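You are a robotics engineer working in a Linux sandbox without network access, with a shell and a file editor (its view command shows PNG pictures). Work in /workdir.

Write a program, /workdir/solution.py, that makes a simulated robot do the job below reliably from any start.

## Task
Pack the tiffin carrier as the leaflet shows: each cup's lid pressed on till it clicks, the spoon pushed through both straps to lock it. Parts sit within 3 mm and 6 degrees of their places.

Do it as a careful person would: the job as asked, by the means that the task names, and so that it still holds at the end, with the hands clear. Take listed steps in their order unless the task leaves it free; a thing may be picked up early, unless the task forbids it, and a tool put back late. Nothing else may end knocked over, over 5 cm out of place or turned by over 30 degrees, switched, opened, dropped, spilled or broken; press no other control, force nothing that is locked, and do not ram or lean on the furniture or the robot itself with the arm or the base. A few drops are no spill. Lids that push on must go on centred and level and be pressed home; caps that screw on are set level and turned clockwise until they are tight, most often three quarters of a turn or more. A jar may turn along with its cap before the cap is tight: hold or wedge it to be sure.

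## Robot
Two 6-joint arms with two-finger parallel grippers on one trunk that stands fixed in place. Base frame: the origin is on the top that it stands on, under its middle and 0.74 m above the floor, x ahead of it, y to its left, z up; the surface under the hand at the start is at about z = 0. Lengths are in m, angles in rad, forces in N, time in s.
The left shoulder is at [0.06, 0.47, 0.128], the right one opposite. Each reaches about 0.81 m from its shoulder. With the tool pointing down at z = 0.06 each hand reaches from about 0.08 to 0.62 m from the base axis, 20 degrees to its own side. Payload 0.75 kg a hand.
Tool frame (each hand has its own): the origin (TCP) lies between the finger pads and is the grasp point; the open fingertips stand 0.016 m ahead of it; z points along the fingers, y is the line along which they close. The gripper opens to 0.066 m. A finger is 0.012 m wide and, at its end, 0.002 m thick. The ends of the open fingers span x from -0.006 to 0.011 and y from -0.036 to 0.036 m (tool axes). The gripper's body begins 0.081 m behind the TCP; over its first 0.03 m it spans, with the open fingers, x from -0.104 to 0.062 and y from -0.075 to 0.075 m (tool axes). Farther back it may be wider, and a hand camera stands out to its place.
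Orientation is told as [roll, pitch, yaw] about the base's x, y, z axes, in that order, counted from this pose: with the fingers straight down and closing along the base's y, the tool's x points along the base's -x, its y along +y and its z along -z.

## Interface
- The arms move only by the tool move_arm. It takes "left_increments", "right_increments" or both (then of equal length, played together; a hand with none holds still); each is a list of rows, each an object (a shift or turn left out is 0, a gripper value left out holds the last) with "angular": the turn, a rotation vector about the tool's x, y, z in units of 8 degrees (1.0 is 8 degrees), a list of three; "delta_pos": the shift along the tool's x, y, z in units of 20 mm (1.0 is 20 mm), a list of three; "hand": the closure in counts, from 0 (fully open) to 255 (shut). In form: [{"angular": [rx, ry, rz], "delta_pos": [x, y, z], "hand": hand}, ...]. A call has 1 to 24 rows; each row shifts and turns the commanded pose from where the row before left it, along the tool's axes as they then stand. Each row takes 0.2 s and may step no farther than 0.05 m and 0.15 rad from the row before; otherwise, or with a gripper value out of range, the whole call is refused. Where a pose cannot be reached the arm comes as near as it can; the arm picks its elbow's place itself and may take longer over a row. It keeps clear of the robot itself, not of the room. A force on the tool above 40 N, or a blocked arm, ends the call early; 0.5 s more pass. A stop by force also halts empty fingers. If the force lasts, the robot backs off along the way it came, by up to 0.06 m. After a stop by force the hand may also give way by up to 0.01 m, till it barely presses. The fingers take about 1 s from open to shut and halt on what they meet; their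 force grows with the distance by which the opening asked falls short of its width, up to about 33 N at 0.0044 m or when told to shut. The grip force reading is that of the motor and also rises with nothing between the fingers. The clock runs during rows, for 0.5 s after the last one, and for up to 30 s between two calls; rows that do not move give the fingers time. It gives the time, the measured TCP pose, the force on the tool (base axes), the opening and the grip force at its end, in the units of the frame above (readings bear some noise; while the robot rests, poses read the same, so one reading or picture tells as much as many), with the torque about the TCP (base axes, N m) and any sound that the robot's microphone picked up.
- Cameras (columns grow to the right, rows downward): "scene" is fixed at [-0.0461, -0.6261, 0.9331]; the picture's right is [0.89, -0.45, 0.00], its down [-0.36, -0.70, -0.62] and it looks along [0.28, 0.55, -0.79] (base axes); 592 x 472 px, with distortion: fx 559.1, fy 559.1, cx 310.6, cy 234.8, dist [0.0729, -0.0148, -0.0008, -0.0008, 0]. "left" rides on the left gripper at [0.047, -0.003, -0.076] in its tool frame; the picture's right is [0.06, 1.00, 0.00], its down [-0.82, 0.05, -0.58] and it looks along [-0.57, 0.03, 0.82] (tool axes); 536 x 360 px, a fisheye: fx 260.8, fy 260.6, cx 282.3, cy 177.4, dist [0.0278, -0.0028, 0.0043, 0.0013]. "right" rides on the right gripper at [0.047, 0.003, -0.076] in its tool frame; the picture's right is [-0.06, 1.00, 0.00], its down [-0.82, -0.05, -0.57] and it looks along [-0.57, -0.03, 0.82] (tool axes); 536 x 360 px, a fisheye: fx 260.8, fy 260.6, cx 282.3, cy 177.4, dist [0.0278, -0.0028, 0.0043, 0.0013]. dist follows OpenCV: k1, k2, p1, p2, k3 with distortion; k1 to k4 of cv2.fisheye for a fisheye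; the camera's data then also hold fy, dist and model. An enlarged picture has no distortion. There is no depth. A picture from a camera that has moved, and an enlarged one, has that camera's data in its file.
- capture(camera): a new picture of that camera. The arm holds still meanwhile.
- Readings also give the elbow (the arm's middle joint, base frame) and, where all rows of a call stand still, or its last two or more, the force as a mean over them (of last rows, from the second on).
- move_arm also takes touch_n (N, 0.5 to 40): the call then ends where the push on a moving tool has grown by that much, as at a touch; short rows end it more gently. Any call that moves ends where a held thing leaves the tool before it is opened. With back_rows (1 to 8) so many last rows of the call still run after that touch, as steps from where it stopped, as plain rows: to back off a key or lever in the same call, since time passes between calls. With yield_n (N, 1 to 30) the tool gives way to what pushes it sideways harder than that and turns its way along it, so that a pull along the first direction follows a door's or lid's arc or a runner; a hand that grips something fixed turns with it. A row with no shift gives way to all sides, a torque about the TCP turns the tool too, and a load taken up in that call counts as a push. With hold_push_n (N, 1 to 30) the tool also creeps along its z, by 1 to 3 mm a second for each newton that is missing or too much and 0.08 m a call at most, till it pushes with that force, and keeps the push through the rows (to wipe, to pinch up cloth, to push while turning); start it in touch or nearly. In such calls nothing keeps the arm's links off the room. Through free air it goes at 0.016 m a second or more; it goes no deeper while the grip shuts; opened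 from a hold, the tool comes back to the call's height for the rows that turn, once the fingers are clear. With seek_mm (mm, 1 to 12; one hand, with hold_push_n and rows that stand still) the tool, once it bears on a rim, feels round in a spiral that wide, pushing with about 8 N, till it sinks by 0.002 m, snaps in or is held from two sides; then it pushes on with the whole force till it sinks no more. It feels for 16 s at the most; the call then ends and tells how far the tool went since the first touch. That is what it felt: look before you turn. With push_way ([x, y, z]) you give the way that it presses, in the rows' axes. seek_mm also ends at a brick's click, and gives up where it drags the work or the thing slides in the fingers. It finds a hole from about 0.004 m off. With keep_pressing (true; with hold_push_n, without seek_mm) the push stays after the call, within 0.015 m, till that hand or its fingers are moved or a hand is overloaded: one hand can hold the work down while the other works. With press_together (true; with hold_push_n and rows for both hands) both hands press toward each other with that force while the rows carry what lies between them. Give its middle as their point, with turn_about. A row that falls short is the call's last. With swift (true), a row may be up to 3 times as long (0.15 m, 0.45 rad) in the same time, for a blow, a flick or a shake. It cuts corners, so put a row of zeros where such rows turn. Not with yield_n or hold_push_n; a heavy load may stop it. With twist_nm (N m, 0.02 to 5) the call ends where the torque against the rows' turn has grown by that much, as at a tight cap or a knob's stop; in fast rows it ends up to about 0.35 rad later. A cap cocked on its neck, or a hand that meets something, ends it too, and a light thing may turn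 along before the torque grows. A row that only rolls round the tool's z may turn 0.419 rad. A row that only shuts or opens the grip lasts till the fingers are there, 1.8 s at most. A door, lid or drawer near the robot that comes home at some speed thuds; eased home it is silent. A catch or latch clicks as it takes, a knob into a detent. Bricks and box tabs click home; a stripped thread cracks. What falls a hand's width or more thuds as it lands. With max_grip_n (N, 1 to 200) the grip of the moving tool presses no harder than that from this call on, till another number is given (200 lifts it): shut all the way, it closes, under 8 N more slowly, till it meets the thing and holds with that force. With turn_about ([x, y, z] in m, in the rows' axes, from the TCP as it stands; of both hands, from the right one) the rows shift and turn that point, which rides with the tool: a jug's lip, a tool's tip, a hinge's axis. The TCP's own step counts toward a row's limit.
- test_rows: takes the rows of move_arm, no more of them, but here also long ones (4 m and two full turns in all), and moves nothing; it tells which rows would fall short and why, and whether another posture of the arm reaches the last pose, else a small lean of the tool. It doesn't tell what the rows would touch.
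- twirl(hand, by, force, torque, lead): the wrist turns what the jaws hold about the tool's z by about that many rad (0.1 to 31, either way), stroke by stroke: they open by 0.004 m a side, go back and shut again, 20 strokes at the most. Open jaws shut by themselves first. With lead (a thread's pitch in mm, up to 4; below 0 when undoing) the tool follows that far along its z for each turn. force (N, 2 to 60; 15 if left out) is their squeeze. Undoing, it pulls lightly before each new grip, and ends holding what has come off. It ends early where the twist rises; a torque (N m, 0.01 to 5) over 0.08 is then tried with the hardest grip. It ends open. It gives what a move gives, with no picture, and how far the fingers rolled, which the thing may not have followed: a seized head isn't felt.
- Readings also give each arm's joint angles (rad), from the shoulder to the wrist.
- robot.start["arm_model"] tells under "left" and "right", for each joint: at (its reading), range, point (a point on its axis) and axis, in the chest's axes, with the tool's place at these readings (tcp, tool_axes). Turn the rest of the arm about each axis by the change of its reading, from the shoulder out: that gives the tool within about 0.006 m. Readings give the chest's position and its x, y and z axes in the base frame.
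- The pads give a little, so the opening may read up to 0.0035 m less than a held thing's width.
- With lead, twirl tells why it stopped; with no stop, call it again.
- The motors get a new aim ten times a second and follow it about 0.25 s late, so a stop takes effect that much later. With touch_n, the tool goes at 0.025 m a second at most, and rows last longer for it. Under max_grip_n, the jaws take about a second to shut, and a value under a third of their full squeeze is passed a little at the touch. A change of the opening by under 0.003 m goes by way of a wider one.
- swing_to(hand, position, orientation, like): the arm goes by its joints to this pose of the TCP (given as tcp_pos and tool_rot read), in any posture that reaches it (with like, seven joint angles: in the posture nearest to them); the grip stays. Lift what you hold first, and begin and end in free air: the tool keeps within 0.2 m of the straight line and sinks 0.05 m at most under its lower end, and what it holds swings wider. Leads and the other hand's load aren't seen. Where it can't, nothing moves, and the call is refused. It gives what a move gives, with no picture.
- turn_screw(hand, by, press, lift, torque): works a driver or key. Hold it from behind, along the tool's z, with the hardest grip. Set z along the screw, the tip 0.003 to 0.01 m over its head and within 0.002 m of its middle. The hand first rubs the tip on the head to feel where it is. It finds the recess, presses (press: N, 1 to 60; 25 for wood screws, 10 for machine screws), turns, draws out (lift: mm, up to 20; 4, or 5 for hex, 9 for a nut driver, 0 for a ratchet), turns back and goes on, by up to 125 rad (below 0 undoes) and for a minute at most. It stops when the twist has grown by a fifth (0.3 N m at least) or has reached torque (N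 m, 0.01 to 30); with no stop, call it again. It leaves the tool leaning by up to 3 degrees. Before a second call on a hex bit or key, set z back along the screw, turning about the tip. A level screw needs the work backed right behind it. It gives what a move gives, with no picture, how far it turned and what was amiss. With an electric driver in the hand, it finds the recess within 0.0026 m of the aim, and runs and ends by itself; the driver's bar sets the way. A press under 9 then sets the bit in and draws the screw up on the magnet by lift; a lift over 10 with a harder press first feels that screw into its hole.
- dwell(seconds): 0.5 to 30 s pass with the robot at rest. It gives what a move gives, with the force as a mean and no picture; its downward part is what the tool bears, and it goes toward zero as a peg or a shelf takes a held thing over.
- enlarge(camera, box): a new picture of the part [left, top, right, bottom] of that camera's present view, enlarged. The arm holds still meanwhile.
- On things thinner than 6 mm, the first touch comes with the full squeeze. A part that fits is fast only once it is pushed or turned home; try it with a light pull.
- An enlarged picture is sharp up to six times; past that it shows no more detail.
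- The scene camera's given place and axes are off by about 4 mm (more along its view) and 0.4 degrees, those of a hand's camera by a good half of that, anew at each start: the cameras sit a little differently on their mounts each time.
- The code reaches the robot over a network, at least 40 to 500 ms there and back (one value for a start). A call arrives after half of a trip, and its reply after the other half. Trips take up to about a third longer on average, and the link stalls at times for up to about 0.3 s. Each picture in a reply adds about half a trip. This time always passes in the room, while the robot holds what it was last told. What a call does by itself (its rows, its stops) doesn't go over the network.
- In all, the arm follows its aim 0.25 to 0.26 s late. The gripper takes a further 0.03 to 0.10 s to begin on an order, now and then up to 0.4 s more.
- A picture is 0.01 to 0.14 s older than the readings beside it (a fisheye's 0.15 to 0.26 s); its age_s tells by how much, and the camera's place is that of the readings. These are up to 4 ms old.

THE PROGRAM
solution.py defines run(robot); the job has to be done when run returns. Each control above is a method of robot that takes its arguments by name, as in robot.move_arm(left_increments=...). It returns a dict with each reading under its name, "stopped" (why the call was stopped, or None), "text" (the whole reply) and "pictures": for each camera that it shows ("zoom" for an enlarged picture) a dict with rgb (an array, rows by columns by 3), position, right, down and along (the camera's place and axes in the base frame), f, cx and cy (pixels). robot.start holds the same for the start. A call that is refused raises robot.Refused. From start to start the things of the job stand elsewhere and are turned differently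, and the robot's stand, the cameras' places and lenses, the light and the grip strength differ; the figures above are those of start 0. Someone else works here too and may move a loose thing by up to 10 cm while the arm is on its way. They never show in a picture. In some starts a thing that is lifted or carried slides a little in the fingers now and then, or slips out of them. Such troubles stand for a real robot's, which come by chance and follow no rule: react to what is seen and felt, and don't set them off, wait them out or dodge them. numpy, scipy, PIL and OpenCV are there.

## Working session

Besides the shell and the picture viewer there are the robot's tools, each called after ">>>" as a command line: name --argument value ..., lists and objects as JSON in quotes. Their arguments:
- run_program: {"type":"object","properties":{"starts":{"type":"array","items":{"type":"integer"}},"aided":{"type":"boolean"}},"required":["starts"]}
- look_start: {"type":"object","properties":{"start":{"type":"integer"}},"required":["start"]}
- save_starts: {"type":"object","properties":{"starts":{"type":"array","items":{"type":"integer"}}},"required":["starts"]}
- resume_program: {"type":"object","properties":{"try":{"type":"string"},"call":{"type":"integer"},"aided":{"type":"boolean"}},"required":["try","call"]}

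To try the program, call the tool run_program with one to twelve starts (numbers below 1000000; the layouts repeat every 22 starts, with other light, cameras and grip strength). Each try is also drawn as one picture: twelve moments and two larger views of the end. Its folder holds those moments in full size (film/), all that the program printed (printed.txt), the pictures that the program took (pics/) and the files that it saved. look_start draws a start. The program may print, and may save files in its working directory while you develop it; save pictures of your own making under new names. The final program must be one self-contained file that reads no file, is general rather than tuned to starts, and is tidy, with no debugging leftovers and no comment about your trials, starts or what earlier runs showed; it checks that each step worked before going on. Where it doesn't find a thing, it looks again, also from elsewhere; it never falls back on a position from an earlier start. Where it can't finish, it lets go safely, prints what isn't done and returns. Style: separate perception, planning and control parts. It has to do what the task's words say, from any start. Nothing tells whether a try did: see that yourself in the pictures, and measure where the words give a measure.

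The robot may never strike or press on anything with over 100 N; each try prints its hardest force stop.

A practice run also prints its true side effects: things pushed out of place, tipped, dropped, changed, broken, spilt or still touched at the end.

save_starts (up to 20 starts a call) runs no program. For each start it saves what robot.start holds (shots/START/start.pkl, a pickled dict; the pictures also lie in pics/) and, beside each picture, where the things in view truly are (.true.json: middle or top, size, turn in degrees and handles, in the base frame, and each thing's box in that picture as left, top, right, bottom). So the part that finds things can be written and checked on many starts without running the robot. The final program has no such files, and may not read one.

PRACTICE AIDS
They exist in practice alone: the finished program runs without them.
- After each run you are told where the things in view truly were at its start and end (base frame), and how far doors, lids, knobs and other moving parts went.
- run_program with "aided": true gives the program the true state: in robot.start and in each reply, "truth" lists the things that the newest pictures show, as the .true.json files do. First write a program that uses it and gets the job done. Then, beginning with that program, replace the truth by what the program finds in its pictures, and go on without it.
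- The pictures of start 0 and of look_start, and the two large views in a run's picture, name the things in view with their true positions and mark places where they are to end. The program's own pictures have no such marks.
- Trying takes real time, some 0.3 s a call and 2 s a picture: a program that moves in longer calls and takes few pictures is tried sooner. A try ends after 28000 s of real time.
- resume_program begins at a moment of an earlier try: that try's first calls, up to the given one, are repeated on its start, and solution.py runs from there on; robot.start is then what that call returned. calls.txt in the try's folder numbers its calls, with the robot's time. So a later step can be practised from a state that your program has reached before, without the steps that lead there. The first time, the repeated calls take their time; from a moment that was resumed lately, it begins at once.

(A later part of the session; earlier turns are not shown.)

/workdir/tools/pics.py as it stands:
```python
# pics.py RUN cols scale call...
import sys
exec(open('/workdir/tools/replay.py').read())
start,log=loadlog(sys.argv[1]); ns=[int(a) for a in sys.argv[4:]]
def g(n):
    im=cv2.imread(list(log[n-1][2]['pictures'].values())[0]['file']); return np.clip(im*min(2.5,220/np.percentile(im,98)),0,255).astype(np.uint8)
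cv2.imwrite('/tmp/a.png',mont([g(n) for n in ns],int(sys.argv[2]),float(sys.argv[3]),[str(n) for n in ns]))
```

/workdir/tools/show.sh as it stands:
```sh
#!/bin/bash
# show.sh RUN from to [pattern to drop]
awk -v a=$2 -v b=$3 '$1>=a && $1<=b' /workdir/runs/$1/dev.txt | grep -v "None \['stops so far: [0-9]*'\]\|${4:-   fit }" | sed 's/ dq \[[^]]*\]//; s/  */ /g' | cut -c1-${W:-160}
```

```bash
cd /workdir; cat src/40_world.py; grep -n -i "spoon" src/10_shapes.py src/00_head.py src/30_vision.py
```

```text
# ======================================================================================
# Perception: the world model
# ======================================================================================

STILL = spread(0, 0, 0, 0)
Match = namedtuple("Match", "fit slack")


class Thing:
    """A part or a camera, with its pose relative to its bearer: a limb, a thing or none."""

    def __init__(self, kind, local, bearer=None):
        self.kind, self.shape = kind, SHAPES.get(kind)
        self.local, self.bearer = local, bearer

    def pose(self):
        return base_of(self.bearer) @ self.local

    def goes_with(self, other):
        return other in (self, self.bearer) or isinstance(self.bearer, Thing) and self.bearer.goes_with(other)

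    def turn(self, turn):
        self.local = self.local @ turn

    def correct(self, change):
        self.local = nudged(self.local, change)


def base_of(bearer):
    return np.eye(4) if bearer is None else bearer.pose()


def axes_of(bearer):
    """Turns a delta from the bearer's axes into the base's."""
    return np.kron(np.eye(2), base_of(bearer)[:3, :3])


def stacked(readings):
    rows, values, noises = zip(*readings)
    return np.concatenate(rows), np.concatenate(values), block_diag(*noises)


class World:
    """A Kalman filter over the poses of things and cameras and the errors of the limbs.

    A thing that has gone missing stays among the things, as an obstacle, until it is found.
    """

    def __init__(self, start):
        self.things, self.slots, self.doubt = [], {}, np.zeros((0, 0))
        self.limbs = {name: self.enrol(Limb(name, start), Limb.DOUBT) for name in HANDS}
        self.clutter, self.ground = [], ConvexHull([*ring(0.05), self.limbs["left"].shoulder[:2, 3]])
        self.cameras = {}
        for name, data in start["pictures"].items():
            limb = self.limbs.get(name)
            camera = Thing("camera", inverse(base_of(limb)) @ camera_pose(data), limb)
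            doubt = spread(2.3, 2.8, 0.25, 0.25) if limb else spread(5, 6, 0.45, 0.45)
            self.cameras[name] = self.enrol(camera, doubt)
        self.missing = [self.enrol(Thing(kind, pose()), np.zeros((6, 6)))
                        for kind, count in KIT.items() for _ in range(count)]

    def enrol(self, item, doubt):
        slot = self.slots[item] = slice(len(self.doubt), len(self.doubt) + len(doubt))
        self.doubt = np.pad(self.doubt, (0, len(doubt)))
        self.doubt[slot, slot] = doubt
        return item

    def known(self):
        return [thing for thing in self.things if not any(map(thing.goes_with, self.missing))]

    def loose(self, kind):
        return [thing for thing in self.known() if thing.kind == kind and thing.bearer is None]

    def lose(self, thing):
        """Takes it that the thing is no longer where it was; if it was carried, it has fallen."""
        self.hand_over(thing, None)
        thing.local = levelled(thing.local, 0)
        self.missing.append(thing)

    def find(self, thing, place, doubt):
        """Takes a missing thing to be at this place, whatever was known of it before."""
        slot = self.slots[thing]
        self.doubt[slot] = self.doubt[:, slot] = 0
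        self.doubt[slot, slot] = doubt
        thing.bearer, thing.local = None, place
        self.missing.remove(thing)
        if thing not in self.things:
            self.ground = ConvexHull(np.r_[self.ground.points, carry(place, thing.shape.skin[::12])[:, :2]])
            self.things.append(thing)
            if thing.kind == "spoon":
                self.clutter.append((SPOON_REST, levelled(place, 0)))

    def held_by(self, limb):
        return next((thing for thing in self.things if thing.bearer is limb), None)

    def slopes(self, item, origin):
        """How the item's delta about this origin depends on the state."""
        if item is None:
            return np.zeros((6, len(self.doubt)))
        is_limb = isinstance(item, Limb)
        result = self.slopes(None if is_limb else item.bearer, origin)
        own = item.sensitivity() if is_limb else axes_of(item.bearer)
        result[:, self.slots[item]] = lever(origin - item.pose()[:3, 3]) @ own
        return result

    def surprise(self, rows, values, noise):
        return values @ np.linalg.solve(rows @ self.doubt @ rows.T + noise, values)

    def update(self, rows, values, noise):
        shared = rows @ self.doubt
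        gain = np.linalg.solve(shared @ rows.T + noise, shared).T
        lessened = self.doubt - gain @ shared
        self.doubt = (lessened + lessened.T) / 2
        for item, slot in self.slots.items():
            item.correct(gain[slot] @ values)

    def loosen(self, thing, doubt):
        """Allows that the thing has moved on its bearer."""
        axes, slot = axes_of(thing.bearer), self.slots[thing]
        self.doubt[slot, slot] += axes.T @ doubt @ axes

    def unsettle(self, limb, angles):
        """Allows that the joints' offsets have changed by about these angles."""
        index = self.slots[limb].start + np.arange(6)
        self.doubt[index, index] += np.square(angles)

    def pin(self, thing, place, doubt, reference=None):
        """Takes in that the thing stands at this place, as seen from the reference."""
        origin = thing.pose()[:3, 3]
        rows = self.slopes(thing, origin) - self.slopes(reference, origin)
        self.update(rows, difference(place, thing.pose()), doubt)

    def hand_over(self, thing, bearer):
        place = thing.pose()
        change = np.eye(len(self.doubt))
        change[self.slots[thing]] = axes_of(bearer).T @ (self.slopes(thing, place[:3, 3])
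                                                         - self.slopes(bearer, place[:3, 3]))
        self.doubt = change @ self.doubt @ change.T
        thing.bearer, thing.local = bearer, inverse(base_of(bearer)) @ place

    def fixtures(self):
        return [(HEAD_POLE, pose())] + [limb.base() for limb in self.limbs.values()] + self.clutter


class Eyes:
    """Takes pictures and corrects the world model by them."""

    def __init__(self, robot, world):
        self.robot, self.world = robot, world
        self.scene_lens = Lens(robot.start["pictures"]["scene"])

    def hand_picture(self, limb):
        picture = Picture(self.robot.capture(camera=limb.name)["pictures"][limb.name], limb.name)
        start = self.robot.start
        mount = inverse(Limb(limb.name, start).pose()) @ camera_pose(start["pictures"][limb.name])
        limb.read_pose(picture.read_pose @ inverse(mount))
        return picture

    def scene_tile(self, centre, width):
        size = self.scene_lens.size
        half = size / size[0] * np.clip(width, size[0] / 6, size[0]) / 2
        centre = np.clip(centre, half, size - half)
        corners = np.r_[centre - half, centre + half].round().astype(int)
        return self.robot.enlarge(camera="scene", box=corners.tolist())["pictures"]["zoom"]

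    def scene_picture(self, *things, margin=0.03):
        """An enlarged view of these things."""
        lens, view = self.scene_lens, inverse(self.world.cameras["scene"].pose())
        points = np.concatenate([carry(view @ thing.pose(), thing.shape.skin) for thing in things])
        pixels = lens.project(points)
        extent = np.ptp(pixels, axis=0) + 2 * margin * lens.focal / points[:, 2].mean()
        centre = (pixels.min(axis=0) + pixels.max(axis=0)) / 2
        return Picture(self.scene_tile(centre, (extent / lens.size).max() * lens.size[0]), "scene")

    def overview(self):
        size = self.scene_lens.size
        return Picture(mosaic([self.scene_tile(size * [u, v], 0.37 * size[0])
                               for u, v in itertools.product((0, 0.5, 1), repeat=2)]), "scene")

    def screens(self, picture, things=(), margin=-0.3 * MM):
        """What may hide these things in the picture."""
        world = self.world
        screens = [(*fixture, 3 * MM) for fixture in world.fixtures()]
        for name, limb in world.limbs.items():
            if name == picture.camera:
                screens += [(*link, 1.2 * MM) for link in limb.shapes() if link[0] is not PALM]
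            else:
                screens += [(*link, 3 * MM) for link in limb.shapes()]
        return screens + [(t.shape, t.pose(), margin) for t in world.known() if t not in things]

    def outline(self, picture, thing):
        return visible_outline(thing.shape, thing.pose(), picture, self.world.cameras[picture.camera].pose(),
                               self.screens(picture, [thing]))

    def match(self, picture, anchor, samples, slack):
        """Fits edge samples that go with the anchor, which may have moved within the slack."""
        world, camera = self.world, self.world.cameras[picture.camera]
        origin = samples[:, 0].mean(axis=0)
        slopes = world.slopes(anchor, origin) - world.slopes(camera, origin)
        shift = lever(origin - base_of(anchor)[:3, 3])
        return Fit(picture, camera.pose(), samples, origin,
                   slopes @ world.doubt @ slopes.T + shift @ slack @ shift.T)

    def reading(self, fit, anchor, blur=STILL):
        """Rows, values and noise for the filter; the blur is what the samples' own errors leave open."""
        camera = self.world.cameras[fit.picture.camera]
        slopes = self.world.slopes(anchor, fit.origin) - self.world.slopes(camera, fit.origin)
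        floor = np.hypot(0.2, 0.4 * fit.pixel / MM)
        noise = np.eye(6) + fit.rows @ (blur + spread(floor, floor, 0.25, 0.2)) @ fit.rows.T
        return fit.rows @ slopes, fit.values, noise

    def best_fit(self, picture, thing, slacks):
        """Fits a thing with all that it bears, trying ever wider slacks while the fit is poor.

        A short arc fits any rim, so a glimpse of a round thing gets no slack.
        """
        outlines = [self.outline(picture, part) for part in self.world.things if part.goes_with(thing)]
        samples, share = np.concatenate([outline for outline, _ in outlines]), max(share for _, share in outlines)
        if len(samples) < 16 or share < 0.15:
            return None
        if thing.kind in ROUND and share < 0.3:
            slacks = ()
        best = Match(self.match(picture, thing, samples, STILL), slacks[0] if slacks else STILL)
        for rank, slack in enumerate(slacks):
            fit = self.match(picture, thing, samples, slack)
            if fit.quality > (max(best.fit.quality + 0.08, 0.5) if rank else best.fit.quality + 0.03):
                best = Match(fit, slack)
            if best.fit.quality > 0.6:
                break
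        return best

    def accept(self, matches, thing):
        """Takes in fits, the best first, if they agree with each other and, within their slack, with the model."""
        world, doubt = self.world, self.world.doubt.copy()
        reading = stacked([self.reading(fit, thing) for fit, _ in matches])
        if world.surprise(*reading) > 6 + 4 * len(matches):
            if matches[-1].fit.quality < min(0.63, matches[0].fit.quality - 0.08):
                return False
            world.loosen(thing, max((slack for _, slack in matches), key=np.trace))
        if world.surprise(*reading) > 40:
            world.doubt = doubt
            return False
        world.update(*reading)
        return True

    def measure(self, pictures, thing, *slacks, least=0.42):
        """Corrects the pose of a thing, which may have moved within the slacks before the pictures.

        Tells whether it is there, or None if the pictures cannot show that.
        """
        matches = list(filter(None, (self.best_fit(picture, thing, slacks) for picture in pictures)))
        good = sorted((m for m in matches if m.fit.quality > least), key=lambda m: -m.fit.quality)
        before = thing.pose()
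        if not (good and (self.accept(good, thing) or self.accept(good[:1], thing))):
            return False if matches else None
        if len(slacks) > 1 and deviation(thing.pose(), before, thing.shape.skin).max() > 10 * MM:
            self.world.loosen(thing, slacks[0])
            return self.measure(pictures, thing)
        return True

    def calibrate(self, limb):
        """Takes a picture with a hand's camera and corrects that limb and the things around it."""
        picture = self.hand_picture(limb)
        self.check_mount(picture)
        self.align(picture)
        return picture

    def align(self, picture):
        """Finds where a hand's camera is from all the things that are roughly known."""
        limb = self.world.limbs[picture.camera]
        samples = np.concatenate([self.outline(picture, thing)[0] for thing in self.world.known()
                                  if not thing.goes_with(limb)] + [np.zeros((0, 4, 3))])
        if len(samples) > 30:
            fit = self.match(picture, None, samples, spread(2, 2, 0.1, 0.1))
            reading = self.reading(fit, None, spread(2, 2, 0.5, 0.5))
            if fit.quality > 0.3 and self.world.surprise(*reading) < 30:
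                self.world.update(*reading)

    def check_mount(self, picture):
        """Finds how a hand's camera sits from the fingers that it shows."""
        limb, camera = self.world.limbs[picture.camera], self.world.cameras[picture.camera]
        samples = np.concatenate([visible_outline(*finger, picture, camera.pose(), [])[0]
                                  for finger in limb.shapes()[3:]])
        blur = spread(0.2, 0.3, 0.3, 0.3)
        fit = self.match(picture, limb, samples, blur)
        reading = self.reading(fit, limb, blur)
        if fit.quality > 0.5 and self.world.surprise(*reading) < 30:
            self.world.update(*reading)


src/10_shapes.py:165:def spoon():
src/10_shapes.py:181:SPOON_REST = Shape(box((-95, 45), (-14, 14), (0, 4)), box((-93, -83), (-13.5, 13.5), (3, 15)),
src/10_shapes.py:183:SPOON_ON_TABLE, SPOON_ON_REST = pose(UP * 5 * MM, rot_y(-1.1 * DEG)), pose(UP * 16 * MM)
src/10_shapes.py:192:    "spoon": spoon(),
src/10_shapes.py:200:       "cover": 1, "spoon": 1, "leaflet": 1, "rack": 1}
src/10_shapes.py:202:           "cover": 0.7, "spoon": 0.3}
src/00_head.py:1:"""Packs a tiffin carrier: three tiers, six lidded cups, the cover and the locking spoon.
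```

```bash
cd /workdir; sed -n 120,204p src/10_shapes.py; cat exp/r24.py; cat exp/full.py; ls exp tools
```

```text
    def outline(self, eye, step, creases, solids=None):
        """The edge samples that the eye sees; sharp edges inside the contour are optional."""
        samples = np.concatenate([s.edges(step, eye) for s in solids or self.solids if s.drawn])
        to_eye = unit(eye - samples[:, 0])
        facing = np.einsum("nij,nj->ni", samples[:, 2:], to_eye) > 0
        seen = facing[:, 0] != facing[:, 1]
        if creases:
            seen |= facing.all(axis=1) & ((samples[:, 2] * samples[:, 3]).sum(axis=1) < 0.5)
        samples = samples[seen & (abs((samples[:, 1] * to_eye).sum(axis=1)) < 0.98)]
        return samples[~self.hides(eye, samples[:, 0], -0.3 * MM)]


def box(xs, ys, zs, drawn=True):
    return Hull(list(itertools.product(xs, ys, zs)), drawn)


def ring(radius):
    return [(radius * np.cos(a), radius * np.sin(a)) for a in np.arange(10) * np.pi / 5]


def lugs(zs):
    return [box((sx * 62, sx * 74), (sy * 12, sy * 15), zs) for sx in (-1, 1) for sy in (-1, 1)]


def strap(side):
    xs = (side * 66, side * 69)
    profile = [(11, 3), (11, 193.5), (4, 203.3)]
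    slot = box(xs, (-6.8, 6.8), (181, 187.3))
    return Hull([(x, sy * y, z) for x in xs for y, z in profile for sy in (-1, 1)]), slot


def tier(*filling):
    return Shape(Tube(61.5, 63.9, 6.2, 62), Tube(0, 61.5, 0, 6, foot=58, drawn=False),
                 *lugs((40.5, 52.3)), *filling)


def cover():
    bar = Hull([(u, y, 46 + v) for u, v in ring(3.5) for y in (-35, 35)])
    legs = [Hull([(u, y + v, z) for u, v in ring(3.5) for z in (9, 40)]) for y in (-38.3, 38.3)]
    rails = [box((-50, 50), (side * 6.7, side * 9.2), (8, 10.7)) for side in (-1, 1)]
    return Shape(Tube(0, 64, 7.3, 9), Tube(0, 60, 0, 7.3, drawn=False), bar, *legs, *rails,
                 *lugs((8, 19)))


def spoon():
    def blade(*stations):
        return Hull([(x, side * y, z) for x, y in stations for side in (-1, 1) for z in (-2.4, 0.6)])
    sections = (1, 0.6), (0.99, -0.4), (0.7, -3.4), (0.25, -5.6)
    bowl = Hull([(96.3 + 23.4 * size * np.cos(a), 16 * size * np.sin(a), z)
                 for a in np.arange(28) * np.pi / 14 for size, z in sections])
    return Shape(blade((-119, 1.8), (-110, 5), (41, 5)), blade((41, 8.6), (75, 5.2)), bowl)


def rack():
    """It holds four upright rods that belong to another job."""
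    rods = [Hull([(u, y + v, z) for u, v in ring(6) for z in (35, 190)] + [(0, y, 204)]) for y in (-53, 0, 53, 106)]
    return Shape(box((-26, 26), (-132.5, 132.5), (0, 39)), box((-4, 4), (-110, -102), (0, 85), False), *rods)


CUP = Shape(Tube(24.8, 27.3, 2, 32, foot=24.4), Tube(0, 24.2, 0, 21.6, drawn=False))
SPOON_REST = Shape(box((-95, 45), (-14, 14), (0, 4)), box((-93, -83), (-13.5, 13.5), (3, 15)),
                   box((31, 41), (-13.5, 13.5), (3, 15)))
SPOON_ON_TABLE, SPOON_ON_REST = pose(UP * 5 * MM, rot_y(-1.1 * DEG)), pose(UP * 16 * MM)
SHAPES = {
    "frame": Shape(Tube(0, 68.8, 0, 5.2), Tube(61.5, 64.5, 5, 9.3), *strap(1), *strap(-1)),
    "rice tier": tier(Tube(0, 61.5, 3, 47, drawn=False)),
    "empty tier": tier(),
    "pickle cup": CUP,
    "chutney cup": CUP,
    "lid": Shape(Tube(0, 26.8, 4.8, 8.8), Tube(0, 24.5, 0, 5, drawn=False), Tube(0, 6.1, 8.5, 20.4)),
    "cover": cover(),
    "spoon": spoon(),
    "rack": rack(),
    "leaflet": Shape(Hull([(x + thick, y, z) for x, z in ((0, 0), (148, 260)) for y in (-208, 208)
                           for thick in (0, 2)]), box((0, 189), (-208, 208), (0, 1))),
}
TIERS = ("rice tier", "empty tier")
ROUND = ("pickle cup", "chutney cup", "lid")
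KIT = {"frame": 1, "rice tier": 1, "empty tier": 2, "pickle cup": 3, "chutney cup": 3, "lid": 6,
       "cover": 1, "spoon": 1, "leaflet": 1, "rack": 1}
WEIGHTS = {"rice tier": 2.0, "empty tier": 1.0, "pickle cup": 0.3, "chutney cup": 0.3, "lid": 0.1,
           "cover": 0.7, "spoon": 0.3}


import re,glob,sys,numpy as np
for f in sorted(glob.glob('runs/0%s_*/dev.txt'%sys.argv[1])):
    seq=[];err=''
    for l in open(f):
        m=re.search(r'AT spoon (\w+) \[(.*?)\] \[(.*?)\]  tip \[(.*?)\]',l)
        if m:
            d=np.array(m[2].split(),float); t=np.array(m[4].split(),float)
            if t[2]>170 and t[2]<200 and abs(t[1])<10 and d[0]<175: seq.append((d[0],t[1],t[2],m[1]))
    if seq:
        ins=[s for s in seq if 80<s[0]<156]
        print(f[5:-8],len(seq),'in z',' '.join('%.1f'%(s[2]-185) for s in ins[:3]),'|',' '.join('%.0f%s'%(s[0],'' if s[3]=='True' else '!') for s in seq)[:150])
body=run
def run(robot): dev_run(robot,body)
exp:
an1.py
an2.py
an3.py
an4.py
an5.py
base.py
cam.py
e1.py
e2.py
errm.py
errm2.py
f1.py
f2.py
f3.py
f4.py
f5.py
f6.py
f7.py
f8.py
f9.py
fing.py
full.py
geo.pkl
geo.py
geo1.py
geo2.py
geo3.py
kin.py
n1.py
n2.py
n3.py
obs.pkl
p1.py
p2.py
p3.py
p4.py
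p5.py
p6.py
p7.py
p8.py
pnp.pkl
pnp.py
q1.py
q2.py
q3.py
q4.py
q5.py
q6.py
q7.py
r1.py
r10.py
r11.py
r12.py
r13.py
r14.py
r15.py
r16.py
r17.py
r18.py
r19.py
r2.py
r20.py
r21.py
r22.py
r23.py
r24.py
r3.py
r4.py
r5.py
r6.py
r7.py
r8.py
r9.py
rice.py
s1.py
s2.py
s3.py
s4.py
s5.py
s6.py
short.py
sv.py
w1.py
w2.py
y1.py

tools:
acc.py
build.sh
cmd.py
dev.py
fake.py
fsum.sh
lib.py
mont.py
moved.py
pics.py
replay.py
show.sh
snap.py
state.py
sub.py
survey_check.py
surveys.py
top.py
worlds.py
```

```bash
cd /workdir; cat tools/dev.py 2>/dev/null | head -150; cat tools/build.sh; cat exp/s6.py
```

```text
# ---------------- development wrapper (never part of the final file) ----------------
import pickle, time, traceback
np.set_printoptions(precision=1, suppress=True, linewidth=200)
KIND={'tiffin frame':'frame','tiffin cover':'cover','locking spoon':'spoon','cup lid':'lid'}
class DEV: log=[]; lines=[]; truth=[]; t=0; npic=0; hook=None; fit=None; qs=[]; marks=[]
def say(*a):
    DEV.lines.append('%3d %5.0f '%(len(DEV.log),DEV.t)+' '.join(str(x) for x in a))
class Rec:
    def __init__(s,r):
        s.r=r; s.start=r.start; s.Refused=r.Refused; DEV.truth=r.start.get('truth',[])
    def __getattr__(s,name):
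        def f(**kw):
            r=getattr(s.r,name)(**kw)
            d={k:v for k,v in r.items() if k!='pictures'}
            d['pictures']={c:{k:v for k,v in p.items() if k!='rgb'} for c,p in r.get('pictures',{}).items()}
            DEV.log.append((name,kw,d)); DEV.t=r.get('time',DEV.t); DEV.truth=r.get('truth') or DEV.truth
            extra=[l for l in r['text'].split('\n') if not l.startswith(('time','left_','right_','chest','left joints','right joints','taken','stops so far'))]
            extra=[e for e in extra if not e.startswith(('hardest press','stops so far'))]
            if (extra and name!='enlarge') or r['stopped']: say('  !!',name,r['stopped'],extra)
            return r
        return f
MID={'frame':101.7,'rice tier':31,'empty tier':31,'pickle cup':16,'chutney cup':16,'lid':10,'cover':25,'spoon':-2.6}
def terr(thing):
    if thing.kind not in MID or not DEV.truth: return ''
    T=thing.pose(); c=carry(T,UP*MID[thing.kind]*MM)
    ts=[t for t in DEV.truth if KIND.get(t['name'],t['name'])==thing.kind]
    if not ts: return ''
    t=min(ts,key=lambda t:norm(t['centre']-c))
    e=(c-t['centre'])*1e3
    if norm(e)>60: return 'err far'
    y='' if thing.kind in ROUND else ' yaw %.1f'%((yaw_of(T)/DEG-t['yaw']+90)%180-90)
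    return 'err %s%s tilt %.1f/%s'%(e,y,tilt_of(T)/DEG,t['tilt'])
def wrap(cls,name,after=None,before=None):
    f=getattr(cls,name)
    def g(s,*a,**k):
        b=before(s,*a,**k) if before else None
        r=f(s,*a,**k)
        if after: after(s,r,b,*a,**k)
        return r
    setattr(cls,name,g)
def _match(s,r,b,picture,anchor,samples,*a):
    DEV.qs.append(picture.camera[0]+str(round(r.quality*100)))
    if not isinstance(anchor,Thing):
        say('   fit',picture.camera,'mount' if anchor else 'align','n',len(samples),'q %.2f'%r.quality,'sur %.0f'%s.world.surprise(*s.reading(r,anchor)),r.delta*1e3)
        if DEV.hook: DEV.hook(picture,anchor,r)
wrap(Eyes,'match',_match)
def _bf(s,r,b,picture,thing,slacks):
    if r:
        DEV.fits.append((r.fit,s.world.surprise(*s.reading(r.fit,thing)) if slacks else 0))
        if DEV.hook: DEV.hook(picture,thing,r.fit)
wrap(Eyes,'best_fit',_bf)
def _m0(s,pictures,thing,*a,**k): DEV.fits=[]; DEV.qs=[]; return thing.pose()
def _m1(s,r,b,pictures,thing,*slacks,**k):
    d=difference(thing.pose(),b)
    if DEV.fits and slacks: say('   see',thing.kind,r,'n',*[len(f.samples) for f,_ in DEV.fits],'q','/'.join(DEV.qs),'sur',*[round(x) for _,x in DEV.fits],d[:3]*1e3,d[3:]/DEG,terr(thing))
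wrap(Eyes,'measure',_m1,_m0)
wrap(Arm,'follow',lambda s,r,b,legs,*a,**k: say('  mv',s.limb.name[0],(s.limb.pose()[:3,3]*1e3).round().astype(int),'miss',difference(s.limb.pose(),s.limb.pose(legs[-1][-1]))[:3]*1e3,'dq',(s.limb.joints-legs[-1][-1])*1e3,'F',s.reply[s.limb.name+'_force']))
wrap(Arm,'press',lambda s,r,b,goal,push,*a,**k: say('  press',push,'off',difference(s.limb.pose(),goal)*1e3,'F',s.reply[s.limb.name+'_force']))
wrap(Arm,'grip',lambda s,r,b,o,*a,**k: say('  grip %.1f -> %.1f'%(o*1e3,s.limb.opening*1e3),s.reply[s.limb.name+'_grasp_force']))
wrap(Planner,'stroke',lambda s,r,b,*a: say('== stroke',r.track[0][:2,3]*1e3,r.track[-1][:2,3]*1e3,'yaw %.0f'%(yaw_of(r.pose())/DEG),'cpu %.0f'%(time.process_time()-b)),lambda *a: time.process_time())
def desc(thing,tr):
    if not tr.limb: return thing.kind+' NONE'
    T=thing.pose()@tr.turn@tr.grasp.tool
    return '%s at %s by %s cost %.1f/%.1f w %.0f lean %.0f%s'%(thing.kind,(thing.pose()[:2,3]*1e3).round(),tr.limb.name,tr.cost,tr.grasp.cost,tr.grasp.width*1e3,np.arcsin(T[2,0])/DEG,'' if tr.seat.base else ' RELAY %s'%(tr.seat.pose()[:2,3]*1e3).round())
wrap(Planner,'transfer',lambda s,r,b,thing,seat,g: say('== plan',desc(thing,r),'cpu %.0f'%(time.process_time()-b)),lambda *a: time.process_time())
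def _w(s,r,b,limb,thing,seat):
    d=difference(inverse(seat.pose())@thing.pose()@seat.nearest_turn(thing),pose())
    tip=' tip %s'%(carry(inverse(s.frame.pose())@thing.pose(),[-.119,0,0])*1e3) if thing.kind=='spoon' else ''
    say('  AT',thing.kind,r,d[:3]*1e3,d[3:]/DEG,tip)
wrap(Tracker,'watch',_w)
_init=Setback.__init__
def _sb(s,*a): _init(s,*a); say('** SETBACK',*a)
Setback.__init__=_sb
def truth_things(w):
    for t in DEV.truth:
        k=KIND.get(t['name'],t['name'])
        thing=next((m for m in w.missing if m.kind==k),None)
        if thing: w.find(thing,pose(t['centre'][:2]+[0.0162 if k=='spoon' else 0],rot_z(t['yaw']*DEG)),spread(1,0.1,0.05,1))
def dev_run(robot,body):
    t0=time.process_time(); R=Rec(robot)
    try: body(R)
    except Exception: say(traceback.format_exc()); print(traceback.format_exc()[-200:])
    say('cpu %.0f'%(time.process_time()-t0))
    if type(robot).__name__ not in ('Fake','Replay'):
        pickle.dump((robot.start,DEV.log),open('log.pkl','wb')); open('dev.txt','w').write('\n'.join(DEV.lines)+'\n')
#!/bin/bash
# build.sh final | build.sh [experiment.py]
cd /workdir
if [ "$1" = final ]; then cat src/*.py > solution.py; else cat src/*.py tools/dev.py ${1:-exp/full.py} > solution.py; fi
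python3 -m py_compile solution.py && wc -l solution.py
def body(robot):
    h=Handler(robot); h.survey(list(h.world.missing),least=2)
    sp=h.pick('spoon'); P=h.planner
    gs=[g for g in grasps_for(sp) if abs(g.tool[2,1])>0.42]
    tr_=lambda: [(t['tilt'],t['yaw'],np.round(t['centre'],3).tolist()) for t in DEV.truth if t['name']=='locking spoon']
    taking=P.stances(sp,[sp.pose()],True)
    tr=min((P.cheapest(gs,taking,P.stances(sp,spot.poses(),True),spot,60) for spot in P.spots(sp)[:40]),key=lambda t:t.cost)
    say('##',desc(sp,tr))
    try:
        h.take(sp,tr)
        say('##     w %.1f'%(h.limb.opening*1e3),h.limb.joints.round(2).tolist())
        h.deliver(sp,tr.seat); say('##     put',tr_(),terr(sp))
    except Setback as e:
        say('##     setback',e,tr_())
    h.withdraw()
def run(robot): dev_run(robot,body)
```

```bash
cd /workdir; ls runs | tail -12; W=170 bash tools/show.sh 032_start176 955 1040 'see frame\|see cover\|see empty\|see lid\|see chut\|see rice' | head -120
```

```text
031_start151
031_start173
032_start176
032_start177
032_start178
032_start179
032_start181
032_start182
032_start183
032_start184
032_start186
032_start187
955 1595 mv r [240 0 16] miss [-0.3 0.6 0.5] F [1.1, 4.0, -0.9]
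957 1595 see spoon True n 206 78 q r94/r93/s82/s86 sur 0 3 [0. 0. 0.] [ 0.6 -0. 0.1] err [ 5.4 -3.3 -0.2] yaw 0.2 tilt 1.4/2
957 1595 AT spoon True [ 0.6 -0.7 0.3] [-0.7 -0.1 0.2] tip [ 7.8 -164.4 3.1]
958 1598 press [-0. -0. -2.] off [-0.4 -0.3 0.1 5. 2.5 2.8] F [-5.6, -13.1, 4.6]
960 1600 grip 28.0 -> 28.3 0.0
961 1603 mv r [240 2 61] miss [-0.1 0.7 0.1] F [0.2, 0.4, -3.1]
963 1603 see spoon True n 201 140 q r92/r92/s82/s87 sur 1 1 [-0.7 0.1 -0. ] [ 0.3 -0.3 0.5] err [ 5.8 -2. 0.7] yaw 0.6 tilt 1.3/1
963 1603 AT spoon True [ 1.2 0. -0.7] [-0.6 -0.1 0.6] tip [ 7.3 -164.1 2. ]
963 1603 == plan spoon at [299. -0.] by left cost 1.7/0.0 w 13 lean 1 cpu 0
967 1618 mv r [ 61 -879 311] miss [0.8 0.6 0.9] F [0.0, 9.6, -9.0]
969 1624 mv l [241 -1 201] miss [-0.1 0.2 0.6] F [-1.2, 4.2, -4.0]
971 1628 mv l [241 0 84] miss [ 0.1 0.4 -1.6] F [2.6, -4.0, -1.3]
972 1630 grip 66.0 -> 65.5 0.1
973 1630 fit left mount n 198 q 0.75 sur 1 [-0.1 -0. -0. -0.5 1.1 0.1]
973 1630 fit left align n 389 q 0.79 sur 11 [-0.4 -0.5 5.2 -3.1 -3.2 -2.8]
973 1630 see spoon True n 160 q l85/l88 sur 3 [ 0. -0. -0.] [ 0. -0. -0.1] err [ 5.6 -2.2 1.3] yaw 0.5 tilt 1.1/1
974 1633 mv l [240 0 42] miss [-0.2 0.7 -1. ] F [-0.2, 1.3, -2.7]
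975 1633 see spoon True n 225 q l91/l94 sur 2 [ 0. -0. -0.] [ 0. 0. -0.1] err [ 5.7 -2.2 1.1] yaw 0.4 tilt 1.1/1
976 1636 mv l [240 -1 18] miss [-0.5 -0.8 -1.3] F [0.1, -0.5, -2.5]
977 1638 mv l [240 -1 16] miss [-0.4 -0.3 0.4] F [-0.3, 0.7, -2.1]
978 1639 press [-0. -0. -2.] off [-0.2 0. -0.8 -0. 0. -0. ] F [3.8, -7.7, 11.5]
979 1640 grip 0.0 -> 12.3 33.5
980 1643 mv l [240 -2 47] miss [ 0.5 -1.4 1.5] F [0.4, -0.6, -3.7]
981 1643 see spoon True n 205 q l90/l90 sur 0 [-0.3 -0.4 -0.8] [ 0.9 0.1 -0. ] err [ 5.8 -3. 0.9] yaw 0.5 tilt 1.4/1
983 1649 mv l [108 96 251] miss [0.1 0.6 0.8] F [-0.5, 4.2, -6.1]
985 1649 see spoon True n 203 149 q l81/l87/s89/s91 sur 18 1 [ 0.4 0.6 -0.9] [-2.3 0.4 0.3] err [ 5.6 -2.1 -1.1] yaw 0.0 tilt 3.0/2
985 1649 AT spoon True [185. -1.1 52.5] [ 2.4 -1.1 0.3] tip [-93.8 1.7 235.7]
986 1654 mv l [107 96 198] miss [-0.5 0.9 0.2] F [-1.7, 2.4, -3.4]
988 1654 see spoon True n 204 81 q l82/l86/s95/s91 sur 3 2 [ 0. -0.1 0.3] [-0.3 -0.6 -0.1] err [ 5.6 -2.7 0.5] yaw 0.6 tilt 0.7/1
988 1654 AT spoon True [185.3 -1.1 0.6] [ 0.5 0.4 -0. ] tip [-94.6 1.1 186.9]
989 1658 mv l [128 100 198] miss [-0.1 -0.6 0.3] F [0.3, -1.4, -1.0]
991 1658 see spoon True n 275 79 q l87/l90/s89/s89 sur 16 1 [-0.3 0.1 -0.7] [-0.8 0.6 0.1] err [ 5. -1.7 -0.4] yaw -0.0 tilt 1.6/1
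991 1658 AT spoon True [163.6 0.1 -0. ] [ 0.5 -0.8 0.4] tip [-72.9 0.6 183.5]
992 1661 mv l [129 100 198] miss [ 0.6 -0.7 0.3] F [1.7, -6.7, 2.7]
993 1663 mv l [131 101 199] miss [-6.8 -1.2 1.3] F [-4.0, -7.4, 3.1]
995 1663 see spoon True n 275 83 q l84/l85/s89/s89 sur 0 4 [-0.1 0.1 0.3] [-0. -0.4 0.1] err [ 5.3 -2.6 -0.3] yaw 0.3 tilt 1.0/2
995 1663 AT spoon True [160.2 -0. 1.2] [ 0.3 -0.2 -0.3] tip [-69.5 -0.6 185.9]
996 1666 mv l [128 100 197] miss [-0.5 -0.4 1.3] F [0.7, -6.1, 2.5]
998 1666 see spoon True n 275 81 q l85/l85/s94/s94 sur 0 1 [ 0. -0. 0.1] [ 0.1 -0.2 -0. ] err [ 5.1 -1.9 0.3] yaw 0.8 tilt 0.4/2
998 1666 AT spoon True [163.7 0.6 -0.3] [0.2 0.4 0.2] tip [-73. -0.2 185.8]
999 1669 mv l [130 101 195] miss [ 1.2 0.1 -1.1] F [-0.1, 2.3, -5.1]
1000 1671 mv l [128 100 195] miss [-0.7 -0.2 -0.6] F [-1.3, 1.0, -4.3]
1001 1673 mv l [139 103 196] miss [ 0.4 -0.2 0.1] F [2.3, -10.5, 3.6]
1003 1673 see spoon True n 268 115 q l80/l87/s85/s88 sur 18 1 [-0.2 0.1 -1. ] [-0.7 0.6 0.2] err [ 4.4 -1.6 -1.5] yaw 0.7 tilt 1.6/2
1003 1673 AT spoon True [152.8 0.2 -2.9] [ 0.5 -0.9 0.3] tip [-62.2 0.5 180.4]
1004 1676 mv l [129 102 200] miss [0.4 1. 0.2] F [-0.6, 4.9, -6.6]
1006 1676 see spoon True n 272 128 q l82/l85/s93/s84 sur 1 1 [ 0.2 -0.2 0. ] [ 0.1 -0. -0.2] err [ 5.3 -2.6 0.2] yaw 0.3 tilt 0.5/2
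1006 1676 AT spoon True [162.1 -1.3 2.7] [-0. 0.2 -0.4] tip [-71.4 0.6 188.3]
1007 1679 mv l [128 101 201] miss [-0.4 0.9 0.6] F [-2.3, 6.1, -6.0]
1008 1681 mv l [131 101 201] miss [-7.1 -1.5 0.5] F [-5.0, -1.6, -1.6]
1010 1681 see spoon True n 272 124 q l84/l84/s87/s85 sur 1 7 [-0. 0.4 0.4] [ 0. -0.4 0.3] err [ 5.2 -2.1 -0.2] yaw 0.5 tilt 1.1/2
1010 1681 AT spoon True [160.4 -0.6 2.3] [ 0. -0.4 -0.1] tip [-69.7 0.4 186.6]
1011 1684 mv l [129 101 199] miss [0.1 0.4 1.1] F [-1.3, 1.8, -3.4]
1013 1684 see spoon True n 273 81 q l80/l81/s93/s95 sur 0 1 [ 0.1 0. -0. ] [ 0. -0.1 0. ] err [ 4.8 -1.6 -0.1] yaw 0.6 tilt 0.6/2
1013 1684 AT spoon True [162.9 -0.4 1.4] [0.1 0.1 0.1] tip [-72.2 0.6 186.9]
1014 1687 mv l [128 100 199] miss [-0.5 -0.3 1. ] F [-1.8, 3.7, -3.6]
1015 1689 mv l [131 102 197] miss [-7. -0.9 -0.8] F [-7.9, 5.7, -8.7]
1017 1689 see spoon True n 273 80 q l83/l84/s86/s88 sur 1 10 [-0.1 0.4 0.6] [ 0.1 -0.5 0.3] err [ 5.4 -1.9 -1.2] yaw 0.3 tilt 0.8/2
1017 1689 AT spoon True [160.3 -0.6 -0.7] [-0.1 -0.2 -0.2] tip [-69.6 0.1 184.1]
1018 1693 mv l [129 100 193] miss [ 0.4 -0.8 -0.9] F [-1.3, -4.0, -1.9]
1020 1693 see spoon True n 277 81 q l86/l86/s86/s90 sur 0 7 [-0.1 0.1 0.2] [ 0.3 -0.1 0.1] err [ 5.1 -1.6 -1.2] yaw 0.6 tilt 0.5/3
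1020 1693 AT spoon True [163. 0.8 -4.7] [-0.4 0.2 0.1] tip [-72.3 -0.6 181. ]
1021 1696 mv l [107 96 195] miss [-0.2 0.3 1.3] F [-1.1, 1.7, -4.0]
1023 1696 see spoon True n 277 82 q l88/l89/s89/s98 sur 0 5 [ 0.2 -0. 0.3] [-0.1 -0.4 -0.1] err [ 4.7 -2.2 -0.5] yaw 0.5 tilt 0.6/2
1023 1696 AT spoon True [184.7 -0.8 -2.3] [ 0.3 0.3 -0.1] tip [-94.1 0.7 183.8]
1024 1700 mv l [109 96 195] miss [1.2 0.6 1.3] F [-1.3, 7.2, -6.1]
1025 1702 mv l [130 101 193] miss [ 1. 0.4 -0.5] F [0.6, 6.3, -6.2]
1027 1702 see spoon True n 277 80 q l79/l91/s91/s96 sur 15 2 [ 0.3 0.2 -0.8] [-1. -0.1 0.1] err [ 5.2 -1.9 -0.7] yaw 0.8 tilt 1.2/2
1027 1702 AT spoon True [161.6 -0.8 -5.2] [ 0.9 -0.1 0.2] tip [-70.9 1.2 179.9]
1028 1706 mv l [107 95 203] miss [-0.3 -0.3 -0.5] F [-1.7, 5.3, -5.8]
1030 1706 see spoon True n 273 82 q l87/l89/s95/s93 sur 0 1 [-0.1 -0. 0.2] [ 0.4 -0.1 -0. ] err [ 5.9 -2.3 -0.9] yaw 0.5 tilt 0.6/3
1030 1706 AT spoon True [184.9 0.2 4.3] [-0.4 0.1 -0.1] tip [-94.2 -0.5 190.1]
1031 1709 mv l [107 95 203] miss [-0.5 -0.6 -0.1] F [-1.1, 1.2, -2.8]
1033 1709 see spoon True n 273 82 q l82/l82/s91/s96 sur 0 2 [ 0.1 -0.1 0.5] [ 0.1 -0.3 -0.1] err [ 5.9 -2. -0.5] yaw 0.3 tilt 0.3/3
1033 1709 AT spoon True [185.1 0.8 4.7] [-0. 0.4 -0.3] tip [-94.3 -1.4 191. ]
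1034 1712 mv l [109 94 203] miss [ 1.4 -1. 0.2] F [0.9, -5.0, 2.0]
1034 1712 ** SETBACK it does not go in
1035 1713 grip 0.0 -> 12.3 33.4
1036 1716 mv l [110 94 253] miss [ 1.5 0.2 -0.3] F [-0.6, 9.0, -9.5]
1037 1716 see spoon True n 273 q l91/l91 sur 1 [ 0. -0.1 0.1] [ 0.1 -0.1 -0.1] err [ 5.7 -2.5 -0.4] yaw -0.1 tilt 0.6/3
1039 1719 mv l [109 94 250] miss [ 1.2 -0.8 -0.3] F [0.3, -8.0, 4.0]
```

```bash
cd /workdir; cat tools/replay.py; sed -n 1,135p src/30_vision.py; python3 tools/pics.py 032_start176 2 1.3 990 991 1002 1003
```

```text
# replays a try's replies through its own program (or the present one); use: exec(open(..).read()) then play(run, ...)
import sys,pickle,json,glob,numpy as np,cv2
sys.path.insert(0,'/workdir/tools')
from mont import mont
class Halt(BaseException): pass
def load(run,own=True):
    f=f'/workdir/runs/{run}/solution.py' if own else '/workdir/solution.py'
    exec(compile(open(f).read(),f,'exec'),globals())
def loadlog(run):
    start,log=pickle.load(open(f'/workdir/runs/{run}/log.pkl','rb'))
    files=sorted((f for f in glob.glob(f'/workdir/runs/{run}/pics/*.png') if '/000_' not in f),key=lambda f:int(f.split('/')[-1].split('_')[0])); k=0
    for name,kw,d in log:
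        for c,p in d['pictures'].items(): p['file']=files[k] if k<len(files) else None; k+=1
    return start,log
def withrgb(p):
    im=cv2.imdecode(p['png'],1) if 'png' in p else cv2.imread(p['file'])
    return dict(p,rgb=im[...,::-1].copy())
class Replay:
    class Refused(Exception): pass
    def __init__(s,run,stop=None):
        s.start,s.log=loadlog(run); s.i=0; s.stop=stop or len(s.log)
    def __getattr__(s,name):
        def f(**kw):
            if s.i>=s.stop: raise Halt()
            n,k,d=s.log[s.i]
            if n!=name: print('DIVERGED at',s.i,n,name); raise Halt()
            s.i+=1
            return dict(d,pictures={c:withrgb(p) for c,p in d['pictures'].items()})
        return f
def dots(im,uv,col=(0,255,255),k=1,r=12):
    for u in uv:
        if abs(u).max()<5000: cv2.circle(im,(int((u[0]+.5)*k*16-8),int((u[1]+.5)*k*16-8)),r,col,-1,cv2.LINE_AA,4)
def bgr(rgb,k=1,gain=1.0): return cv2.resize(np.clip(rgb[...,::-1]*float(gain),0,255).astype(np.uint8),None,fx=k,fy=k,interpolation=cv2.INTER_CUBIC if k>=1 else cv2.INTER_AREA)
def play(name,stop=None,show=(),k=1.4,cols=2):
    ims={}; keep={}
    def hook(picture,anchor,fit):
        n=len(DEV.log); keep['picture']=picture
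        if n in show:
            if n not in ims: ims[n]=bgr(picture.rgb,k,min(2.5,200/np.percentile(picture.rgb,97)))
            px=fit.projection(fit.delta)[0]
            dots(ims[n],px[fit.hits>0],(0,255,255),k); dots(ims[n],px[fit.hits==0],(255,0,255),k)
    DEV.hook=hook; DEV.log=[]; DEV.lines=[]
    init=Handler.__init__
    def g(s,*a): init(s,*a); keep['P']=s
    Handler.__init__=g
    try: run(Replay(name,stop or (max(show) if show else None)))
    except Halt: pass
    Handler.__init__=init
    if ims: cv2.imwrite('/workdir/v/a.png',mont(list(ims.values()),min(cols,len(ims)),1,[str(n) for n in ims]))
    return keep
def crops(name,wanted,size=420,cols=4,stop=None):
    """wanted: {call: kind}; draws each fit enlarged"""
    ims=[];labels=[]
    def hook(picture,anchor,fit):
        n=len(DEV.log)
        if getattr(anchor,'kind','-')==wanted.get(n):
            px=fit.projection(fit.delta)[0]; c=(px.min(0)+px.max(0))/2; h=np.ptp(px,axis=0).max()*.58; k=size/2/h
            im=cv2.warpAffine(picture.rgb,np.c_[np.eye(2)*k,size/2-c*k],(size,size),flags=cv2.INTER_CUBIC); im=bgr(im,1,min(3,220/np.percentile(im,99)))
            q=(px-c)*k+size/2; dots(im,q[fit.hits>0],(0,255,255),1,16); dots(im,q[fit.hits==0],(255,0,255),1,16); ims.append(im); labels.append('%d q%.2f'%(n,fit.quality))
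    DEV.hook=hook; DEV.log=[]; DEV.lines=[]
    try: run(Replay(name,max(wanted)))
    except Halt: pass
    cv2.imwrite('/workdir/v/a.png',mont(ims,min(cols,len(ims)),1,labels))
# ======================================================================================
# Perception: pictures and their edges
# ======================================================================================

def camera_pose(data):
    u, _, v = np.linalg.svd(np.array([data["right"], data["down"], data["along"]], float).T)
    return pose(data["position"], u @ v)


class Lens:
    """Maps between camera axes and pixels."""

    def __init__(self, data):
        self.focal = np.array([data["f"], data.get("fy", data["f"])])
        self.centre = np.array([data["cx"], data["cy"]]) - 0.5
        self.size = np.array(data["rgb"].shape[1::-1])
        self.model = data.get("model")
        self.dist = np.array(data.get("dist", np.zeros(5)), float)

    def project(self, points):
        k = self.dist
        if self.model == "fisheye":
            radius = norm(points[..., :2]) + 1e-12
            angle = np.arctan2(radius, points[..., 2])
            a2 = np.minimum(angle ** 2, 2.5)
            gain = angle * (1 + a2 * (k[0] + a2 * (k[1] + a2 * (k[2] + a2 * k[3])))) / radius
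            return points[..., :2] * gain[..., None] * self.focal + self.centre
        flat = points[..., :2] / np.maximum(points[..., 2:], 1e-3)
        if self.model:
            r2 = np.minimum((flat ** 2).sum(axis=-1, keepdims=True), 1.0)
            skew = k[[3, 2]]
            gain = 1 + r2 * (k[0] + r2 * (k[1] + r2 * k[4])) + 2 * (flat @ skew)[..., None]
            flat = flat * gain + r2 * skew
        return flat * self.focal + self.centre

    def rays(self, pixels):
        flat = ((np.asarray(pixels, float) - self.centre) / self.focal)[:, None]
        if self.model:
            undistort = cv2.fisheye.undistortPoints if self.model == "fisheye" else cv2.undistortPoints
            flat = undistort(flat, np.eye(3), self.dist)
        return np.c_[flat[:, 0], np.ones(len(flat))]

    def shows(self, pixels, border=4):
        inside = ((pixels > border) & (pixels < self.size - 1 - border)).all(axis=-1)
        if self.model == "fisheye":
            inside &= norm((pixels - self.centre) / self.focal) < 1.08
        return inside


def sample(image, pixels):
    """Bilinear values of an image at a list of pixels."""
    pixels = np.clip(pixels, 0, np.array(image.shape[1::-1]) - 1.001)
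    (u, v), (a, b) = pixels.astype(int).T, (pixels % 1).T
    return ((image[v, u].T * (1 - a) + image[v, u + 1].T * a) * (1 - b)
            + (image[v + 1, u].T * (1 - a) + image[v + 1, u + 1].T * a) * b).T


class Picture:
    """A picture from the named camera, with its edge points, their normals and weights."""

    def __init__(self, data, camera):
        self.camera, self.rgb = camera, data["rgb"]
        self.lens, self.read_pose = Lens(data), camera_pose(data)
        smooth = cv2.GaussianBlur(self.rgb.astype(np.float32), (0, 0), 0.9)
        gx, gy = cv2.Scharr(smooth, -1, 1, 0) / 32, cv2.Scharr(smooth, -1, 0, 1) / 32
        xx, xy, yy = ((a * b).sum(axis=2) for a, b in ((gx, gx), (gx, gy), (gy, gy)))
        slope = np.sqrt((xx + yy + np.hypot(xx - yy, 2 * xy)) / 2)
        grain = max(0.3, np.percentile(slope[slope > 0][::7], 35))
        rows, columns = np.nonzero(slope > 2 * grain)
        angles = np.arctan2(2 * xy[rows, columns], (xx - yy)[rows, columns]) / 2
        spots, normals = np.c_[columns, rows], np.c_[np.cos(angles), np.sin(angles)]
        here = slope[rows, columns]
        far_back, back, ahead, far_ahead = (sample(slope, spots + normals * d) for d in (-3, -1, 1, 3))
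        weights = np.minimum(1, (here - np.minimum(far_back, far_ahead)) / (4 * grain))
        keep = (here > back) & (here >= ahead) & (weights > 0.35)
        offsets = (ahead - back)[keep] / (2 * (2 * here - ahead - back)[keep])
        self.normals, self.weights = normals[keep], weights[keep]
        self.spots = spots[keep] + self.normals * offsets[:, None]
        self.tree = cKDTree(self.spots)


def mosaic(tiles):
    """One picture made of enlarged parts of the same view."""
    focal = min(tile["f"] for tile in tiles)
    lenses = [Lens(tile) for tile in tiles]
    low = np.min([-lens.centre / lens.focal for lens in lenses], axis=0) * focal
    high = np.max([(lens.size - lens.centre) / lens.focal for lens in lenses], axis=0) * focal
    size = tuple((high - low).astype(int).tolist())
    total, weight = 0, 1e-6
    for tile, lens in zip(tiles, lenses):
        scale = focal / tile["f"]
        warp = np.c_[np.eye(2) * scale, -low - lens.centre * scale]
        ramps = [np.clip(np.minimum(np.arange(n), np.arange(n)[::-1]) - 2, 0, 30) for n in lens.size]
        share = cv2.warpAffine(np.outer(ramps[1], ramps[0]).astype(np.float32), warp, size)[..., None]
        total = total + share * cv2.warpAffine(tile["rgb"], warp, size, flags=cv2.INTER_CUBIC)
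        weight = weight + share
    return {**tiles[0], "rgb": (total / weight).round().astype(np.uint8),
            "f": focal, "cx": 0.5 - low[0], "cy": 0.5 - low[1]}


class EdgeMap:
    """A grid that tells how well an edge of each direction is borne out at each place."""

    BINS = 12

    def __init__(self, spots, normals, weights, low, high, cell):
        self.low, self.cell = low, cell
        self.size = np.maximum(2, ((high - low) / cell).astype(int) + 2)
        inside = np.flatnonzero(((spots > low) & (spots < high)).all(axis=1))
        inside = inside[np.argsort(weights[inside])]
        u, v = ((spots[inside] - low) / cell + 0.5).astype(int).T
        grid = np.zeros((self.BINS, self.size[1], self.size[0]), np.float32)
        grid[self.bin_of(normals[inside]), v, u] = weights[inside]
        self.grid = np.maximum(grid, 0.7 * np.maximum(np.roll(grid, 1, 0), np.roll(grid, -1, 0)))
        for layer in self.grid:
            layer[:] = np.minimum(1, 2.1 * cv2.GaussianBlur(layer, (0, 0), 0.9))
            layer -= 0.7 * cv2.blur(layer, (13, 13))
            layer[[0, -1]] = layer[:, [0, -1]] = 0

    def bin_of(self, normals):
        turns = np.arctan2(normals[..., 1], normals[..., 0]) / np.pi
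        return np.rint(turns * self.BINS).astype(int) % self.BINS

    def support(self, spots, normals):
        cells = np.clip(((spots - self.low) / self.cell + 0.5).astype(np.int32), 0, self.size - 1)
        return self.grid[self.bin_of(normals), cells[..., 1], cells[..., 0]]

    def sweep(self, offsets, normals):
        """The mean support of a flat template, for its origin in every cell."""
        total = np.zeros(self.grid.shape[1:], np.float32)
        height, width = total.shape
        for (u, v), k in zip(np.rint(offsets / self.cell).astype(int), self.bin_of(normals)):
            if abs(u) < width and abs(v) < height:
                total[max(0, -v):height - max(0, v), max(0, -u):width - max(0, u)] += \
                    self.grid[k, max(0, v):height + min(0, v), max(0, u):width + min(0, u)]
```

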